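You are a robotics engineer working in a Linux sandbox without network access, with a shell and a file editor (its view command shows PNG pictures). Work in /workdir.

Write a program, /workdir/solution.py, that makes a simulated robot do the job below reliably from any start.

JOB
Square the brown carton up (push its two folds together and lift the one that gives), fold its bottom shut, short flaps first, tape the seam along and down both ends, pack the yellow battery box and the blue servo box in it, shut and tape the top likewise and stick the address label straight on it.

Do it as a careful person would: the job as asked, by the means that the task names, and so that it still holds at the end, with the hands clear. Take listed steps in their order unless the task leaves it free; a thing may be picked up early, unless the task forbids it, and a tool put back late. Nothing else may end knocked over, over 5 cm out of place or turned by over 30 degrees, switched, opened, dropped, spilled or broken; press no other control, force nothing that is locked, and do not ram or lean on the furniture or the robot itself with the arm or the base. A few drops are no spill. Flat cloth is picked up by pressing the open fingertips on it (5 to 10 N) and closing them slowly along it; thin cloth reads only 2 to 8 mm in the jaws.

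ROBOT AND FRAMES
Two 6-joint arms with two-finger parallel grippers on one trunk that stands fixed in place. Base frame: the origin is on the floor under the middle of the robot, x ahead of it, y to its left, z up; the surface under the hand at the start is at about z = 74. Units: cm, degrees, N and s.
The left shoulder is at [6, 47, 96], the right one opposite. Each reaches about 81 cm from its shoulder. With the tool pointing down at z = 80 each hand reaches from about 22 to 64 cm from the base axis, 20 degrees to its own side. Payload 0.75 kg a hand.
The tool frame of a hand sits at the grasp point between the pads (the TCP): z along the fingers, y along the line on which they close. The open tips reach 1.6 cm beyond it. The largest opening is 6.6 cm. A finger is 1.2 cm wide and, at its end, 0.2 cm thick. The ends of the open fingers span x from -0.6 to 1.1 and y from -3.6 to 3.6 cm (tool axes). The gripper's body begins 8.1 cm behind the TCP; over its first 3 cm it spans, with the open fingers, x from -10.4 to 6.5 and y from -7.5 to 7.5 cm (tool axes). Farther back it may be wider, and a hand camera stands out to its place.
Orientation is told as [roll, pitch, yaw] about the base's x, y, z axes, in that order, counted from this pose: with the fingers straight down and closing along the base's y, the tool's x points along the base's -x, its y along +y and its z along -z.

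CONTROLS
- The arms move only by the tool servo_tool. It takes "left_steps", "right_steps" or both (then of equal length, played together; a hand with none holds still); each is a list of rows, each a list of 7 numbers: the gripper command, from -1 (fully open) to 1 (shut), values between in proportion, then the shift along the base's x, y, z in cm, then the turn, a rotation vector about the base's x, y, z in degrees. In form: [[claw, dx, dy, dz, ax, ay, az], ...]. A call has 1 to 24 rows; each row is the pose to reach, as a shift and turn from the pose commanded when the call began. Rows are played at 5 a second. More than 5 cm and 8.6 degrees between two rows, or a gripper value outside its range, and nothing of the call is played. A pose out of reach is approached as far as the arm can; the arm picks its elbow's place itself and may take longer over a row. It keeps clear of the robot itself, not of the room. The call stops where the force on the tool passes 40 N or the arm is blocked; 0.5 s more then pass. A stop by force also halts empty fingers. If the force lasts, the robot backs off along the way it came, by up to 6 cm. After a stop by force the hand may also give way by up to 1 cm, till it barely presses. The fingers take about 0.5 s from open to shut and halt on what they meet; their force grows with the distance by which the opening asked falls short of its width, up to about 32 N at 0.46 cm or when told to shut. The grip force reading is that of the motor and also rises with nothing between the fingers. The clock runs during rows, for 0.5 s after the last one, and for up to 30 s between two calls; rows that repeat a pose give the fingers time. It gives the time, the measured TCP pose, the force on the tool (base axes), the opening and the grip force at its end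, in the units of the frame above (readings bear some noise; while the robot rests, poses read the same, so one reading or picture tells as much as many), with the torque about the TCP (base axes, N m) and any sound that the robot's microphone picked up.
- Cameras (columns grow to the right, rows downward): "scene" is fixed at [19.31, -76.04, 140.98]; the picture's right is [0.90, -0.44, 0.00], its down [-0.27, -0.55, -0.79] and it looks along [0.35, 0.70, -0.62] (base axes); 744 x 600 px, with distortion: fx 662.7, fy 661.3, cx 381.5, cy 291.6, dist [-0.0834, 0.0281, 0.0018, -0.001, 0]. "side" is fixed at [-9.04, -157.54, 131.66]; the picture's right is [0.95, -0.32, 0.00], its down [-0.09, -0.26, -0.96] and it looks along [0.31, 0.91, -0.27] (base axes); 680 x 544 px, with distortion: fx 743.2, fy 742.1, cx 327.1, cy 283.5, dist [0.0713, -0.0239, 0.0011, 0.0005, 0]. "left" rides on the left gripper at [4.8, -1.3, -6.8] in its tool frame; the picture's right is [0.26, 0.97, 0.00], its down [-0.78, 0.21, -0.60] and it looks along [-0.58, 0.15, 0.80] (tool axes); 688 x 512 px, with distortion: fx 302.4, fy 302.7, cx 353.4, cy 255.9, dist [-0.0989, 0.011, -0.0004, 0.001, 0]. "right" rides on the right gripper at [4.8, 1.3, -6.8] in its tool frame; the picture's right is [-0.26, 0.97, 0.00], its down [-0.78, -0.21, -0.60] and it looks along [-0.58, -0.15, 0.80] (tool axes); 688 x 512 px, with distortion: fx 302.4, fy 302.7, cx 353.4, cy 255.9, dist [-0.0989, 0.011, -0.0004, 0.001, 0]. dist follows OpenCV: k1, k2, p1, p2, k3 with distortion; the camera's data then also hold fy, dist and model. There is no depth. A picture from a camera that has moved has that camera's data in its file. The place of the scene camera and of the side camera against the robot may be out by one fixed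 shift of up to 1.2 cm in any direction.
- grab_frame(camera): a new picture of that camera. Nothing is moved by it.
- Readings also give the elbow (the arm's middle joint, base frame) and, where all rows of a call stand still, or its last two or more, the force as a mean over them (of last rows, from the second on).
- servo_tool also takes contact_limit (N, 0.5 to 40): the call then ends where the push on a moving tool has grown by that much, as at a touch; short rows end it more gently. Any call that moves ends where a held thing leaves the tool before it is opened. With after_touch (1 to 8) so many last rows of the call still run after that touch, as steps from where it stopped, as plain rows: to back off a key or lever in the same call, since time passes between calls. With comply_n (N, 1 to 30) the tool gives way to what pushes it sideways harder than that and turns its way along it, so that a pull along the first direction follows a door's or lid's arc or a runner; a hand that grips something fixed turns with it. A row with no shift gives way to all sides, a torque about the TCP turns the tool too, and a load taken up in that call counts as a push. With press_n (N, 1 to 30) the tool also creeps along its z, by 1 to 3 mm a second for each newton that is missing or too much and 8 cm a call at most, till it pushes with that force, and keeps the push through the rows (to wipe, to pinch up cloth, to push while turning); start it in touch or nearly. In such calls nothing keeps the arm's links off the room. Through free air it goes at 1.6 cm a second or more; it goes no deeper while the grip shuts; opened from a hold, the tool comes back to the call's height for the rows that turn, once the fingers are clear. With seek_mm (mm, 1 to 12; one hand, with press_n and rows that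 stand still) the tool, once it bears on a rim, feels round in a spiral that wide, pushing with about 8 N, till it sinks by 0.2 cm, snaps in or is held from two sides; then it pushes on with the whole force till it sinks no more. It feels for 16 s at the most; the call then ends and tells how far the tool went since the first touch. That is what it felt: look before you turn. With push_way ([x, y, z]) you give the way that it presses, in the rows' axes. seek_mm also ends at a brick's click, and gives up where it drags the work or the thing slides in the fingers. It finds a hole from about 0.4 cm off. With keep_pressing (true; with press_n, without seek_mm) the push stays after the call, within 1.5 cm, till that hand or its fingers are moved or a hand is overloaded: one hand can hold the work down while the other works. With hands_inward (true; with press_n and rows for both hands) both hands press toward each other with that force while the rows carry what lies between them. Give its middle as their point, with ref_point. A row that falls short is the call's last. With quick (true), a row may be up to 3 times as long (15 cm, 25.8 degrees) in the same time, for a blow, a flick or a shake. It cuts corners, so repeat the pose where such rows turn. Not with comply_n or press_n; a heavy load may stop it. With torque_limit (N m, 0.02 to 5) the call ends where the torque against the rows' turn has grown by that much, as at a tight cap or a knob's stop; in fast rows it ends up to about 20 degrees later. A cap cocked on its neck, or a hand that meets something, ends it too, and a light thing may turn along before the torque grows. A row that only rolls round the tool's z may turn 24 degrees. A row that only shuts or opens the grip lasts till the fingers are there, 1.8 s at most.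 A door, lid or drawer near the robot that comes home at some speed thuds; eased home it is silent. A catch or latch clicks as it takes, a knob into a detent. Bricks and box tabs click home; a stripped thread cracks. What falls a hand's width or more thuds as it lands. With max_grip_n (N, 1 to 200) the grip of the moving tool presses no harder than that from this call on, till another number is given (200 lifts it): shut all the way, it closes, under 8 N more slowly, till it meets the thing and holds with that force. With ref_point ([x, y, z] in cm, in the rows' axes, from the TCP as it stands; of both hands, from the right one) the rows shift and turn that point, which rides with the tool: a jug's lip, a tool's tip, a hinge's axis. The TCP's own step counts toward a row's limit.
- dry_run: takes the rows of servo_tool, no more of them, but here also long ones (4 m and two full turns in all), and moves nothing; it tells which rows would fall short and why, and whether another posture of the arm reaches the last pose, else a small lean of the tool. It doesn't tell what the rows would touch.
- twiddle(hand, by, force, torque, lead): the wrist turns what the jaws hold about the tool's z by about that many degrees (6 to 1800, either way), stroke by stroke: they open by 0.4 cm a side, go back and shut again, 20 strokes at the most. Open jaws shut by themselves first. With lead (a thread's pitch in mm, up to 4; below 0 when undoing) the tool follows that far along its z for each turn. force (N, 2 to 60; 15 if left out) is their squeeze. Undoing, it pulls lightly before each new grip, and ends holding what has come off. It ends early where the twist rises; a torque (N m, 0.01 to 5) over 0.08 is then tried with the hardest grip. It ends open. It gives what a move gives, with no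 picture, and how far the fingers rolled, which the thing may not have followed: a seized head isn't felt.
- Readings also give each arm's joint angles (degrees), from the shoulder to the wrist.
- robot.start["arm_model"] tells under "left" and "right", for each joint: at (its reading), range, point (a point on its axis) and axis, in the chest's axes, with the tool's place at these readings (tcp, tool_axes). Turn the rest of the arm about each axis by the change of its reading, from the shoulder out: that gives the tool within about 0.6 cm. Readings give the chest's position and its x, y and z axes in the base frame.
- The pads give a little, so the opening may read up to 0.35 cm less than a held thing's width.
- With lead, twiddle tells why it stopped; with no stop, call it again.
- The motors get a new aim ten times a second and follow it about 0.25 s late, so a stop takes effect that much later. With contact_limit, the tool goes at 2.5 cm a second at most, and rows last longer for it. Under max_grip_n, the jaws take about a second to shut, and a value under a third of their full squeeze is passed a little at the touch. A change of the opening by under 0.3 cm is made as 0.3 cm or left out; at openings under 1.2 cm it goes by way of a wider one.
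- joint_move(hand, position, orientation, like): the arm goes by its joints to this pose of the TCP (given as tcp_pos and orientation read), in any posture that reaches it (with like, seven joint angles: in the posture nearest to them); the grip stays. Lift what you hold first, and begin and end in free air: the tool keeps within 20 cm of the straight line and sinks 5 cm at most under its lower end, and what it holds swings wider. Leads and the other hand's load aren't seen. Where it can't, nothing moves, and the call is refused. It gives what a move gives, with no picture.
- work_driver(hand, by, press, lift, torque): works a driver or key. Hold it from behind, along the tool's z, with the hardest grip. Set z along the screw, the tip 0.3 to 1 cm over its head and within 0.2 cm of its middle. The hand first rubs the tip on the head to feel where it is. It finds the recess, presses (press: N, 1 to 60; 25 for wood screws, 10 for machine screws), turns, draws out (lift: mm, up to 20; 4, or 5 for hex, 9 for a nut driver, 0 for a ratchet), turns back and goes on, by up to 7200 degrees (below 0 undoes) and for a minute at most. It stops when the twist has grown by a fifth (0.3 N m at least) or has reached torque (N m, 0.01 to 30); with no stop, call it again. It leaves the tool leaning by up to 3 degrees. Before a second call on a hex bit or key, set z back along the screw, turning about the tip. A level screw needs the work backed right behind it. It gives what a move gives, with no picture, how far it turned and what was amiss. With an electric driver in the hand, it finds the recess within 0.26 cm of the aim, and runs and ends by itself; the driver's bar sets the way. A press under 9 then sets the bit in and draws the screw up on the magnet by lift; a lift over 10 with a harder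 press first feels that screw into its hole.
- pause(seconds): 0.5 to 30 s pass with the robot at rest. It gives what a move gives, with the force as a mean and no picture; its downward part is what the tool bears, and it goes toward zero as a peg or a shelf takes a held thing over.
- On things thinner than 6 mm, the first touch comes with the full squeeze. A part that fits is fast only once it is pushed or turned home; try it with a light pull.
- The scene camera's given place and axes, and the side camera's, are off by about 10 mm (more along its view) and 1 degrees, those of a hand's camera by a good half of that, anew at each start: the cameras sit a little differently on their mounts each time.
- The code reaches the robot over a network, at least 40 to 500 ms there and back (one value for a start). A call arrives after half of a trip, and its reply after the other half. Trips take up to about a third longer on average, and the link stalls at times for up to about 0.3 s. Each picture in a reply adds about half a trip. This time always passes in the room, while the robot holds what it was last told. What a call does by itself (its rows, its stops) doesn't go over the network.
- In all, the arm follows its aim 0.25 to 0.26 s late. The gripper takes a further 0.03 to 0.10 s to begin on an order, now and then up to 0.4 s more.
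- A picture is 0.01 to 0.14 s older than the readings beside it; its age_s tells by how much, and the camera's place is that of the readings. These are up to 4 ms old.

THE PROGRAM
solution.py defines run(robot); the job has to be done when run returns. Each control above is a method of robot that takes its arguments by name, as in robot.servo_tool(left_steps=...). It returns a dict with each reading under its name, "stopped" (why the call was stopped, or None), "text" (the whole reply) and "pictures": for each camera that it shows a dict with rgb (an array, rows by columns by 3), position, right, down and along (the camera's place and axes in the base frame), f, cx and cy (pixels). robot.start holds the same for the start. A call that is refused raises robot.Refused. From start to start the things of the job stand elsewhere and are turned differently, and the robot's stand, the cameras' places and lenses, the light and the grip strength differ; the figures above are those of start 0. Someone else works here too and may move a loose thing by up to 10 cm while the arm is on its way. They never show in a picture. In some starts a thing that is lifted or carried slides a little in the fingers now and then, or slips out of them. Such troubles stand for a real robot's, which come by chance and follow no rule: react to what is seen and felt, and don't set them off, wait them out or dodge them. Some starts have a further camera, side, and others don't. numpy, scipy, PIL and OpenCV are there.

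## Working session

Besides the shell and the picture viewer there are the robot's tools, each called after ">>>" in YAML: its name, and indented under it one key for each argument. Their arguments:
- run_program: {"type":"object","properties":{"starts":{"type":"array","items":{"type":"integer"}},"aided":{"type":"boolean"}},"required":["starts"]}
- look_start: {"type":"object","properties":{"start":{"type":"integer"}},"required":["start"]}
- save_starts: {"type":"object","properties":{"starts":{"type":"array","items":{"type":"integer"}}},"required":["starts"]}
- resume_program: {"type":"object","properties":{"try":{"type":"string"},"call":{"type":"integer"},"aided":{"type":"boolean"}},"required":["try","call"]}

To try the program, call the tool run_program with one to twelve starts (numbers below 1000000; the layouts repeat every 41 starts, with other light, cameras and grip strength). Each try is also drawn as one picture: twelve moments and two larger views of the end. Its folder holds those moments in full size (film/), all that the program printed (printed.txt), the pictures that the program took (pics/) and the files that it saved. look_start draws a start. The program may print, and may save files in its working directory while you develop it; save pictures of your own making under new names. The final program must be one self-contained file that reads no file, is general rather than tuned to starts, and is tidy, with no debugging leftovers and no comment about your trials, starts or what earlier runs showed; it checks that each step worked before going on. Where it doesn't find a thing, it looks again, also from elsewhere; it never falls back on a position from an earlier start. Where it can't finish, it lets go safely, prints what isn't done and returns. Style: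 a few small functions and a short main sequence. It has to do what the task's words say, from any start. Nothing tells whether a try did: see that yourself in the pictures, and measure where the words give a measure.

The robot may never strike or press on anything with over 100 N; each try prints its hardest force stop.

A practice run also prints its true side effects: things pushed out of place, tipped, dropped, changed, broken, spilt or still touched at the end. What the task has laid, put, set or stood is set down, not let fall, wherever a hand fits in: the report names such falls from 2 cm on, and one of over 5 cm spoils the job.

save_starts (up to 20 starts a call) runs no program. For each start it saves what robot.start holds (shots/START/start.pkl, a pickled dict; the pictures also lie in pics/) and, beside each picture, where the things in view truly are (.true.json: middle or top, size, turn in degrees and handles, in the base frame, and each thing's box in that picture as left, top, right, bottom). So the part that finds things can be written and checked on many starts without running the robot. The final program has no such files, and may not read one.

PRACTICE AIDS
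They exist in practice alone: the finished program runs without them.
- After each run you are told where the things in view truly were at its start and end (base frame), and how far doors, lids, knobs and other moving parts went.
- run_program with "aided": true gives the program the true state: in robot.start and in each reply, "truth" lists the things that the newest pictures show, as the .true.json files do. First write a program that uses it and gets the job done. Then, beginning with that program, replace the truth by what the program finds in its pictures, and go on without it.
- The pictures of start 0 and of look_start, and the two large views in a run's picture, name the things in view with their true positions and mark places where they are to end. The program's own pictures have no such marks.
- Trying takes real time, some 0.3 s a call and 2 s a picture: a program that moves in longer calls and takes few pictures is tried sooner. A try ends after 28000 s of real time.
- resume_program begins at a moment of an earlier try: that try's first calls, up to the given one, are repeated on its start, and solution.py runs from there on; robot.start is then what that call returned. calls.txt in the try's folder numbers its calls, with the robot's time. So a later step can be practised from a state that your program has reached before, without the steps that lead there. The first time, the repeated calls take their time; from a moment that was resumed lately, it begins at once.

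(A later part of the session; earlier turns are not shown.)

```bash
cd /workdir && ls && wc -l src/*
```

```text
b.sh
ba.py
ba2.py
ba3.py
cam.py
crop.py
dev.py
e.py
e_flip.py
fit.py
gun.py
k2.py
k3.py
kin.py
l.sh
lay.py
lay2.py
lib.py
m.sh
mont.py
o.py
off.py
old
pick_survey.py
pics
runs
shots
solution.py
src
start0
summ.py
t.py
t10.py
t2.py
t3.py
t4.py
t5.py
t6.py
t7.py
t8.py
t9.py
tp.py
v
  334 src/a_base.py
  214 src/b_sight.py
  114 src/c_fit.py
  102 src/d_things.py
  203 src/e_clear.py
  190 src/f_square.py
  241 src/g_flaps.py
  123 src/h_tape.py
  116 src/z_dev.py
 1637 total
```

```bash
cd /workdir && cat src/a_base.py src/b_sight.py
```

```text
"""Sets up a flat carton, tapes its bottom, packs two boxes, tapes its top and sticks the label on.

Lengths are in cm, angles in degrees. A hand's pose is the point between its fingertips and its tool axes.
"""
import itertools

import cv2
import numpy as np
from scipy import ndimage
from scipy.optimize import least_squares
from scipy.spatial.transform import Rotation

X, Y, UP = np.eye(3)
DOWN = np.diag([-1.0, 1.0, -1.0])       # tool axes with the fingers straight down
FLIP = np.diag([-1.0, -1.0, 1.0])       # half a roll of the hand
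OPEN, SHUT = 6.6, 0.0                   # openings of the fingers
TABLE = 74.0
TIP = 1.6                               # from the TCP to the fingertips
FRICTION = np.array([0.17, 0.38, 0.45, 0.15, 0.3, 0.15])    # by how much each joint trails its command, unloaded
SAG = np.array([0, 1.6, -0.2, 0, 0, 0])                     # and by how much it hangs below it
JOINT_MIN = np.array([-175, -104, 16, -175, -105, -175])
JOINT_MAX = np.array([175, 70, 178, 175, 126, 175])
FINGER = np.array([[-0.6, 0, 0], [1.1, 0, 0], [-0.6, 0.3, 0], [1.1, 0.3, 0],       # from its inner face
                   [3.2, 0, -7], [-3.2, 0, -7], [3.2, 1.9, -7], [-3.2, 1.9, -7]])
PALM = np.array([[x, y, z] for x, half, z in ((1.5, 7.5, -9.7), (-1.5, 7.5, -9.7), (6.5, 2.5, -8.2), (-10.4, 2.1, -11),
                                              (-7, 2.1, -9.7), (0, 3, -21)) for y in (-half, 0, half)])


class Trouble(Exception):
    """A step did not work."""


# ---------------------------------------------------------------- geometry

def unit(v):
    v = np.asarray(v, float)
    return v / np.linalg.norm(v)


def spin(vector):
    """The rotation matrix of a rotation vector."""
    return cv2.Rodrigues(np.radians(np.asarray(vector, float)))[0]


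def turn(axis, angle):
    return spin(unit(axis) * angle)


def rotvec(R):
    return np.degrees(Rotation.from_matrix(R).as_rotvec())


def wrap(angle, period=360):
    return (angle + period / 2) % period - period / 2


def heading(angle):
    return turn(UP, angle) @ X


def bearing(v):
    return np.degrees(np.arctan2(v[1], v[0]))


def point(xy, z):
    return np.array([xy[0], xy[1], z], float)


def tool(z, y):
    """Tool axes with the fingers along z, closing along y."""
    z = unit(z)
    y = unit(np.asarray(y, float) - z * np.dot(y, z))
    return np.column_stack([np.cross(y, z), y, z])


def slant(way, dip):
    """Tool axes with the fingers pointing that way and dipped below the level, the camera underneath."""
    return tool(cos(dip) * unit(way) - sin(dip) * UP, np.cross(UP, way))


def hand_points(p, R, opening=OPEN):
    """Points on the outside of a hand."""
    finger = np.concatenate([a + np.linspace(0, 1, 6)[:, None] * (b - a)
                             for a, b in zip(FINGER[[1, 0, 3, 2]], FINGER[4:])]) + opening / 2 * Y
    return p + np.concatenate([finger, finger * [1, -1, 1], PALM]) @ R.T


def extent(R, opening, way):
    """How far the fingertips stand out that way from the point between them."""
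    tips = FINGER[:4] + opening / 2 * Y
    return (np.concatenate([tips, tips * [1, -1, 1]]) @ R.T @ way).max()


def cos(angle):
    return np.cos(np.radians(angle))


def sin(angle):
    return np.sin(np.radians(angle))


class Frame:
    """A place on the table, with the axes u (its heading) and v (to the left of that)."""

    def __init__(self, pose):
        self.pose = np.array(pose, float)
        self.u, self.v = heading(pose[2]), heading(pose[2] + 90)

    def at(self, u, v, height):
        return point(self.pose, TABLE + height) + u * self.u + v * self.v

    def local(self, points):
        return (points - self.at(0, 0, 0)) @ np.column_stack([self.u, self.v, UP])


# ---------------------------------------------------------------- the arms

class Arm:
    """One arm: its kinematics, where it truly is (p, R), and where it was last sent (aim, aim_R)."""

    def __init__(self, side):
        self.side = side
        self.mirror = np.array([1, 1, 1, 1, 1, 1] if side == 'right' else [-1, 1, 1, -1, 1, -1])
        self.shoulder = np.array([6, -47 * self.mirror[0], 96.0])
        self.offset = np.zeros(6)       # true joint angles less the readings
        self.mount = np.zeros(6)        # shift and turn of the hand camera on its mount
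        self.grip = OPEN
        self.busy = False               # holding the carton down

    def forward(self, q):
        a = q * self.mirror
        upper = spin(a[0] * UP) @ spin(a[1] * Y)
        fore = upper @ spin(a[2] * Y)
        R = fore @ spin(a[3] * UP) @ spin(a[4] * Y) @ spin(a[5] * UP)
        return self.shoulder + upper @ [5.95, 0, 30] + 30 * fore[:, 2] + (20 + TIP) * R[:, 2], R

    def joints(self, p, R, near=None):
        """The joint angles for a pose, or None beyond reach."""
        w = p - (20 + TIP) * R[:, 2] - self.shoulder
        waist, r, upper = bearing(w), np.hypot(w[0], w[1]), np.hypot(5.95, 30)
        c = (w @ w - upper ** 2 - 900) / (60 * upper)
        if abs(c) > 1:
            return None
        bend, crank = np.arccos(c), np.arctan2(5.95, 30)
        lift = np.degrees(np.arctan2(r, w[2]) - np.arctan2(30 * np.sin(bend), upper + 30 * np.cos(bend)) - crank)
        elbow = np.degrees(bend + crank)
        M = (spin(waist * UP) @ spin((lift + elbow) * Y)).T @ R
        pitch = np.degrees(np.arccos(np.clip(M[2, 2], -1, 1)))
        q = np.array([waist, lift, elbow, bearing(M[:, 2]), pitch, bearing(M[2] * [-1, 1, 1])])
        both = [wrap(q) * self.mirror, wrap(q + [0, 0, 0, 180, -2 * pitch, 180]) * self.mirror]
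        return both[0] if near is None else min(both, key=lambda s: np.abs(s - near).sum())

    def slack(self, p, R):
        """How far the nearest joint is from its end at this pose; below 0 it is out of reach."""
        q = self.joints(p, R)
        return -99.0 if q is None else min(np.min(q - JOINT_MIN), np.min(JOINT_MAX - q))

    def easier(self, p, R):
        """These tool axes or the same rolled half a turn, whichever twists the wrist less."""
        return min(R, R @ FLIP, key=lambda axes: 999 if self.slack(p, axes) < -90 else abs(self.joints(p, axes)[5]))

    def arc(self, start, end, n):
        """Poses at which each joint turns evenly, with the arm raised where the hand would swing low."""
        t = np.linspace(0, 1, n + 1)[:, None]
        for rise in range(0, 25, 3):
            poses = [self.forward(q) for q in start + t * (end - start) - rise * np.sin(np.pi * t) * np.eye(6)[1]]
            lowest = np.array([hand_points(p, R)[:, 2].min() for p, R in poses])
            if lowest.min() > min(lowest[0], lowest[-1], 100) - 0.7:
                break
        return poses[1:]

    def true_pose(self, q, p, R, offset):
        """Where a pose that is read at these joint angles truly is."""
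        (p0, R0), (p1, R1) = self.forward(q), self.forward(q + offset)
        return p + p1 - p0, R1 @ R0.T @ R

    def read(self, reply):
        r = {k[len(self.side) + 1:]: v for k, v in reply.items() if k.startswith(self.side + '_')}
        R = Rotation.from_euler('xyz', r['orientation'], degrees=True).as_matrix() @ DOWN
        self.q = np.delete(np.array(r['joint angles'], float), 2)
        self.reading = (self.q, np.array(r['tcp_pos']) + TIP * R[:, 2], R)
        self.p, self.R = self.true_pose(*self.reading, self.offset)
        self.force = np.array(r.get('mean force', r['force']), float)
        self.width = r['width']

    def rest(self):
        """After a stop, aim and command are where the hand is."""
        self.aim, self.aim_R = self.p, self.R
        self.told, self.told_R = self.reading[1:]
        self.last, self.lead = self.q + self.offset, np.zeros(6)

    def trim(self):
        """In free air, the next move makes up for what the hand misses its aim by."""
        self.told = self.told + self.p - self.aim
        self.told_R = self.R @ self.aim_R.T @ self.told_R
        self.last = self.q + self.offset

    def commands(self, path, lead):
        """What to tell the arm for a path: less the joints' offsets and sag, and ahead by what friction holds back."""
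        out = []
        for p, R, grip in path:
            q = self.joints(p, R, self.last)
            if q is None:
                raise Trouble(f'the {self.side} hand cannot reach {np.round(p)}')
            if lead:
                band = FRICTION + 0.52 * (sin(q[1] + 11) + sin(q[1] + q[2])) * np.eye(6)[1]
                self.lead = np.clip(self.lead + 8 * band * (q - self.last), -band, band)
            out.append((*self.forward(q - self.offset - SAG + self.lead), grip))
            self.last = q
        return out

    def rows(self, commands):
        """Rows for servo_tool, counted from what the arm was last told."""
        tcp, R0 = self.told - TIP * self.told_R[:, 2], self.told_R
        self.told, self.told_R = commands[-1][:2]
        return [[float(v) for v in (1 - 2 * grip / OPEN, *(p - TIP * R[:, 2] - tcp), *rotvec(R @ R0.T))]
                for p, R, grip in commands]


def interpolate(starts, goals, step, sweep):
    """For each arm, evenly spaced poses from its start through its goals; the arms pass their goals together."""
    paths, now = {arm: [] for arm in goals}, starts
    for k in range(max(map(len, goals.values()))):
        to = {}
        for arm, stops in goals.items():
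            stop = tuple(stops[min(k, len(stops) - 1)]) + (None,) * 3
            to[arm] = [old if new is None else new for old, new in zip(now[arm], stop)]
        turns = {arm: rotvec(to[arm][1] @ now[arm][1].T) for arm in goals}
        need = max(max(np.linalg.norm(to[arm][0] - now[arm][0]) / step, np.linalg.norm(turns[arm]) / sweep)
                   for arm in goals)
        for t in np.linspace(0, 1, max(1, int(np.ceil(need - 1e-6))) + 1)[1:]:
            for arm in goals:
                (p, R, _), (p1, _, grip) = now[arm], to[arm]
                paths[arm].append((p + t * (p1 - p), spin(t * turns[arm]) @ R, grip))
        now = to
    return paths


class Bot:
    """Moves both arms, in true coordinates."""

    def __init__(self, robot):
        self.robot = robot
        self.places = {}        # where things were last seen
        self.L, self.R = self.arms = Arm('left'), Arm('right')
        self.note(robot.start)
        for arm in self.arms:
            arm.rest()

    def note(self, reply):
        self.reply = reply
        for arm in self.arms:
            arm.read(reply)

    def pause(self, seconds=0.5):
        self.note(self.robot.pause(seconds=seconds))

    def play(self, paths, free=False, lead=True, **options):
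        """Plays a path for each arm. Gives the reason of a stop, or None."""
        feels = 'press_n' in options
        commands = {arm: arm.commands(path, lead and not feels) for arm, path in paths.items()}
        commands = interpolate({arm: (arm.told, arm.told_R, arm.grip) for arm in paths}, commands, 4.5, 8)
        for arm, path in paths.items():
            arm.aim, arm.aim_R, arm.grip = path[-1]
        for i in range(0, max(map(len, commands.values())), 24):
            rows = {arm.side + '_steps': arm.rows(c[i:i + 24]) for arm, c in commands.items()}
            self.note(self.robot.servo_tool(**rows, **options))
            why = self.reply['stopped'] or ('out of reach' if 'out of reach' in self.reply['text'] else None)
            if why or feels:
                for arm in paths:
                    arm.rest()
            if why:
                return why
        if free:
            for arm in paths:
                arm.trim()
        return None

    def go(self, goals, step=2.5, sweep=5.5, **options):
        """Straight moves through goals = {arm: [(p, R, grip), ...]}; what is None or left out stays."""
        starts = {arm: (arm.aim, arm.aim_R, arm.grip) for arm in goals}
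        return self.play(interpolate(starts, goals, step, sweep), **options)

    def move(self, arm, p=None, R=None, grip=None, **options):
        return self.go({arm: [(p, R, grip)]}, **options)

    def check(self, why):
        if why:
            raise Trouble(f'a move was cut short ({why})')

    def travel(self, goals):
        """A move through free air to goals = {arm: (p, R, grip)}."""
        ends = {arm: (arm.q + arm.offset, arm.joints(p, R)) for arm, (p, R, _) in goals.items()}
        if any(q is None for _, q in ends.values()):
            raise Trouble('a pose is out of reach')
        n = int(max(np.abs(q1 - q0) @ [1.5, 1.5, 1.2, 0.7, 0.7, 0.7] for q0, q1 in ends.values()) / 6) + 3
        self.check(self.play({arm: [(p, R, goals[arm][2]) for p, R in arm.arc(*ends[arm], n)] for arm in goals},
                             free=True))

    def reach(self, goals, **options):
        """A straight move through free air that ends exactly at its goals."""
        self.check(self.go(goals, free=True, **options))
        for _ in range(2):
            off = [arm for arm in goals if np.linalg.norm(arm.aim - arm.p) > 0.2]
            if off:
                self.check(self.go({arm: [()] for arm in off}, free=True))

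    def bear(self, arm, force, way=-UP, most=4.0):
        """The hand goes on along the way until it pushes with that force."""
        gone = 0
        while gone == 0 or force + arm.force @ way > 0.5:
            step = np.clip((force + arm.force @ way) / 20, 0.25, 0.7)
            gone += step
            if gone > most:
                raise Trouble('the hand meets nothing to press on')
            self.check(self.move(arm, arm.aim + step * way, step=0.5))

    def feel(self, arm, p):
        """The hand comes down on what it should touch at p, and lifts off. Gives how much higher that was."""
        self.reach({arm: [(p + 1.5 * UP,)]})
        self.check(self.move(arm, p - 0.6 * UP, step=0.5))
        higher = (arm.p - p) * UP
        self.reach({arm: [(p + higher + 0.9 * UP,)]}, step=0.7)
        print('   felt', arm.side, higher[2].round(2))  #DEV
        return higher

    def grip(self, arm, opening, force=200):
        """Moves only the fingers; what slides between them on the way does not end that. Gives their opening."""
        for _ in range(4):
            why = self.play({arm: [(arm.aim, arm.aim_R, opening)] * 6}, max_grip_n=force)
            if 'held thing' not in (why or ''):
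                break
        self.check(why)
        return arm.width


# ---------------------------------------------------------------- the hand cameras

CAMERA = np.array([4.8, 1.3, -8.4])         # the right hand's, from the fingertips; the left one's is mirrored
SIGHT = np.array([-0.38, -0.12, 0.92])      # the way in which it sees past the fingers best
ASIDE = {'left': [28, 42, 104], 'right': [30, -56, 102]}
SURVEY = {      # joint angles from which the cameras see the table with the wrists set very differently
    'left': [[7, -19, 140, 74, 40, 104], [9, 10, 93, 35, 96, -12], [40, 30, 74, 41, 89, 1],
             [32, 40, 48, 45, 94, 100], [59, 5, 93, -1, 56, 101], [47, 33, 54, -10, 79, -99],
             [70, 10, 110, -69, 42, -112]],
    'right': [[-35, -19, 136, 63, 68, 84], [-17, 10, 107, 55, 80, 95], [35, -10, 137, 79, 39, 18],
              [31, 29, 72, 31, 90, 14], [40, 31, 53, -17, 99, -110], [54, 30, 75, -52, 93, -121],
              [41, -29, 139, -56, 66, -53]]}


class View:
    """A picture from a hand camera: projects points and casts rays in the base frame."""

    def __init__(self, picture, arm):
        self.arm, self.reading, self.width = arm, arm.reading, arm.width
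        self.rgb = np.ascontiguousarray(picture['rgb'])
        self.K = np.array([[picture['f'], 0, picture['cx']], [0, picture.get('fy', picture['f']), picture['cy']],
                           [0, 0, 1.0]])
        self.dist = np.array(picture.get('dist', np.zeros(5)), float)
        u, _, vt = np.linalg.svd(np.column_stack([picture['right'], picture['down'], picture['along']]))
        _, p, R = arm.reading
        self.in_hand = R.T @ (picture['position'] - p), R.T @ u @ vt
        self.place()

    def place(self):
        """Puts the camera where the arm's calibration says it is."""
        p, R = self.hand = self.arm.true_pose(*self.reading, self.arm.offset)
        self.p = p + R @ (self.in_hand[0] + self.arm.mount[:3])
        self.R = R @ spin(self.arm.mount[3:]) @ self.in_hand[1]
        self.cache = {}

    def project(self, points):
        c = (points - self.p) @ self.R
        x, y = (np.clip(c[..., k] / np.maximum(c[..., 2], 1e-3), -1.7, 1.7) for k in (0, 1))
        k1, k2, p1, p2, k3 = self.dist
        r2 = np.minimum(x * x + y * y, 3.0)
        k = 1 + r2 * (k1 + r2 * (k2 + r2 * k3))
        bent = x * k + 2 * p1 * x * y + p2 * (r2 + 2 * x * x), y * k + p1 * (r2 + 2 * y * y) + 2 * p2 * x * y
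        return np.stack(bent, -1) * self.K[[0, 1], [0, 1]] + self.K[:2, 2]

    def rays(self, pixels):
        """In the camera's axes."""
        flat = cv2.undistortPointsIter(np.reshape(pixels, (-1, 1, 2)).astype(float), self.K, self.dist, None, None,
                                       (cv2.TERM_CRITERIA_COUNT, 25, 0))[:, 0]
        return np.column_stack([flat, np.ones(len(flat))])

    def sample(self, image, points):
        """The image's values where the points are seen; zero outside the picture."""
        pixels = self.project(points).astype(np.float32)
        rows = pixels.reshape(-1, pixels.shape[-2], 2)
        values = np.concatenate([cv2.remap(image, part, None, cv2.INTER_LINEAR)
                                 for part in np.array_split(rows, len(rows) // 30000 + 1)])
        return values.reshape(pixels.shape[:-1] + image.shape[2:])

    def clear(self):
        """A mask of the picture without its rim and the hand's own fingers."""
        if 'clear' not in self.cache:
            mask = np.ones(self.rgb.shape[:2], np.float32)
            for side in (-1, 1):
                outline = (FINGER + self.width / 2 * Y) * [1, side, 1]
                pixels = self.project(self.hand[0] + outline @ self.hand[1].T)
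                pixels = np.concatenate([pixels, pixels[-4:] + [side * 150, 400], pixels[-4:] + [0, 400]])
                cv2.fillConvexPoly(mask, cv2.convexHull(pixels.astype(np.int32)), 0)
            self.cache['clear'] = cv2.erode(mask, np.ones((11, 11)), borderValue=0)
        return self.cache['clear']

    def sees(self, points):
        return self.sample(self.clear(), points) > 0.99

    def edges(self, blur):
        if blur not in self.cache:
            self.cache[blur] = edge_field(self.rgb, self.clear(), blur)
        return self.cache[blur]


def grid(low, high, z, per_cm):
    """Level points in rows of y and columns of x."""
    x, y = np.meshgrid(*(np.arange(a, b, 1 / per_cm) for a, b in zip(low, high)))
    return np.stack([x, y, np.full_like(x, z)], -1)


def table_features(view):
    """Places, rays and descriptors of the features in a view, found as if seen from straight above."""
    low, per_cm = np.array([18, -60]), 11
    points = grid(low, [72, 32], TABLE, per_cm)
    steep = np.linalg.norm(points - view.p, axis=-1) < 1.8 * (view.p[2] - TABLE)
    mask = cv2.erode((view.sees(points) & steep).astype(np.uint8), np.ones((7, 7)))
    image = view.sample(view.rgb[..., 2] // 2 + view.rgb[..., 1] // 2, points)
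    found, descriptors = cv2.SIFT_create(contrastThreshold=0.006).detectAndCompute(image, mask)
    best = np.argsort([-f.response for f in found])[:2500]
    places = np.array([point(low + np.array(found[k].pt) / per_cm - 0.25 / per_cm, TABLE) for k in best])
    return places, view.rays(view.project(places)), descriptors[best]


def matched_rays(views):
    """For features that look alike in two views: the views' numbers, the rays, and whether they fit a plane."""
    features, out = [table_features(v) for v in views], []
    for (i, a), (j, b) in itertools.combinations(enumerate(features), 2):
        pairs = np.array([(m.queryIdx, m.trainIdx) for m, other in cv2.BFMatcher().knnMatch(a[2], b[2], k=2)
                          if m.distance < 0.85 * other.distance], int).reshape(-1, 2)
        pairs = pairs[np.linalg.norm(a[0][pairs[:, 0]] - b[0][pairs[:, 1]], axis=1) < 10]
        if len(pairs) >= 10:
            good = cv2.findHomography(a[0][pairs[:, 0], :2], b[0][pairs[:, 1], :2], cv2.RANSAC, 0.3)[1].ravel()
            out += [(i, j, a[1][m], b[1][n], bool(g) and good.sum() >= 12) for (m, n), g in zip(pairs, good)]
    return [np.array(column) for column in zip(*out)]


def calibrate(arms, views):
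    """Finds the joints' offsets and the cameras' mounts at which all views agree. Gives what is left of the error."""
    first, second, first_ray, second_ray, use = matched_rays(views)
    spread = np.tile([1, 0.25, 0.25, 3, 3, 3, 0.7, 0.7, 0.9, 0.5, 0.5, 0.5], 2)

    def meeting(x):
        """How far each two rays miss each other, how high over the table they meet, and at what angle."""
        for arm, part in zip(arms, x.reshape(2, 2, 6)):
            arm.offset, arm.mount = part
        for v in views:
            v.place()
        places, axes = np.array([v.p for v in views]), np.array([v.R for v in views])
        ways = [np.einsum('nij,nj->ni', axes[k], ray) for k, ray in ((first, first_ray), (second, second_ray))]
        slopes = [w[:, :2] / w[:, 2:] for w in ways]
        hits = [places[k, :2] + s * (TABLE - places[k, 2:]) for k, s in zip((first, second), slopes)]
        gap, parallax = hits[0] - hits[1], slopes[0] - slopes[1]
        angle = np.linalg.norm(parallax, axis=1)
        return ((gap[:, 0] * parallax[:, 1] - gap[:, 1] * parallax[:, 0]) / angle,
                -(gap * parallax).sum(1) / angle ** 2, angle)

    def errors(x, noise, use, level):
        miss, height, angle = meeting(x)
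        e = np.concatenate([miss[use], (height * angle)[level]]) / noise
        return np.concatenate([np.sign(e) * np.sqrt(np.log1p(e * e)) * 0.5, x / spread])

    x, level = np.zeros(24), np.zeros_like(use)
    for noise in (1.0, 0.2, 0.1, 0.07, 0.07):
        x = least_squares(errors, x, args=(noise, use, level), x_scale=spread, max_nfev=10).x
        miss, height, angle = meeting(x)
        if noise < 1:
            use = (np.abs(miss) < 0.3) & (height > -1.5) & (height < 12)
            heights = np.arange(-1.5, 1.5, 0.02)
            density = np.exp(-((height[use & (angle > 0.3), None] - heights) / 0.15) ** 2).sum(0)
            peaks = (density == ndimage.maximum_filter1d(density, 31)) & (density > 0.35 * density.max())
            level = use & (np.abs(height - heights[peaks][0]) < 0.2 + 0.05 / angle) & (angle > 0.2)
    print('CAL', use.sum(), level.sum(), np.bincount(np.r_[first[use], second[use]]), np.median(np.abs(miss[use])).round(3), heights[peaks], '\n', x.reshape(2, 12))  #DEV
    return np.median(np.abs(miss[use]))


def photo(bot, arm):
    return View(bot.robot.grab_frame(camera=arm.side)['pictures'][arm.side], arm)


def look(bot, arm, target, distance, *sights):
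    """Pictures of the target from that distance, looking about along each sight. The hand starts high and empty."""
    views, mirror = [], np.array([1, arm.mirror[0], 1])
    for sight in sights or [-UP]:
        options = []
        for lean, roll in itertools.product((0, 0.2, 0.4, 0.7), range(0, 360, 20)):
            way = unit(unit(sight) + lean * heading(bearing(target - arm.shoulder)))
            R = turn(way, roll) @ tool(way, Y) @ tool(SIGHT * mirror, Y).T
            p = target - distance * way - R @ (CAMERA * mirror)
            q, hand = arm.joints(p, R), hand_points(p, R)
            free = np.all((hand[:, 0] < 60) & ((hand[:, 0] > 20) | (hand[:, 2] > 93)))
            if free and arm.slack(p, R) > 6 and q[4] > 15 and abs(q[3]) < 100:
                options.append((np.abs(q - arm.q).sum() + 500 * lean, p, R))
        if options:
            _, p, R = min(options, key=lambda o: o[0])
            bot.travel({arm: (p, R, OPEN)})
            bot.pause()
            views.append(photo(bot, arm))
    if not views:
        raise Trouble('there is no place to look from')
    keep('look', views)  #DEV
    return views


def rise(bot, *arms, height=95):
    """The hands go straight up, drawing in where they have to."""
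    goals = {}
    for arm in arms:
        p = point(arm.aim, max(arm.aim[2], height))
        while arm.slack(p, arm.aim_R) < -90:
            p = p - heading(bearing(p - arm.shoulder))
        goals[arm] = [(p,)]
    bot.check(bot.go(goals, free=True))


def stand_aside(bot, *arms):
    """The hands rise and go to the sides."""
    rise(bot, *arms)
    bot.travel({arm: (np.array(ASIDE[arm.side], float), DOWN, OPEN) for arm in arms})


def survey(bot):
    """Looks over the table with both hands, and calibrates them on what they see."""
    views = []
    stand_aside(bot, *bot.arms)
    for arm in bot.arms:
        for q in SURVEY[arm.side]:
            bot.travel({arm: (*arm.forward(np.array(q, float)), OPEN)})
            bot.pause()
            views.append(photo(bot, arm))
        stand_aside(bot, arm)
    keep('survey', views)  #DEV
    if calibrate(bot.arms, views) > 0.1:
        raise Trouble('the hand cameras do not agree')
    for arm in bot.arms:
        arm.read(bot.reply)
        arm.rest()
    return views
```

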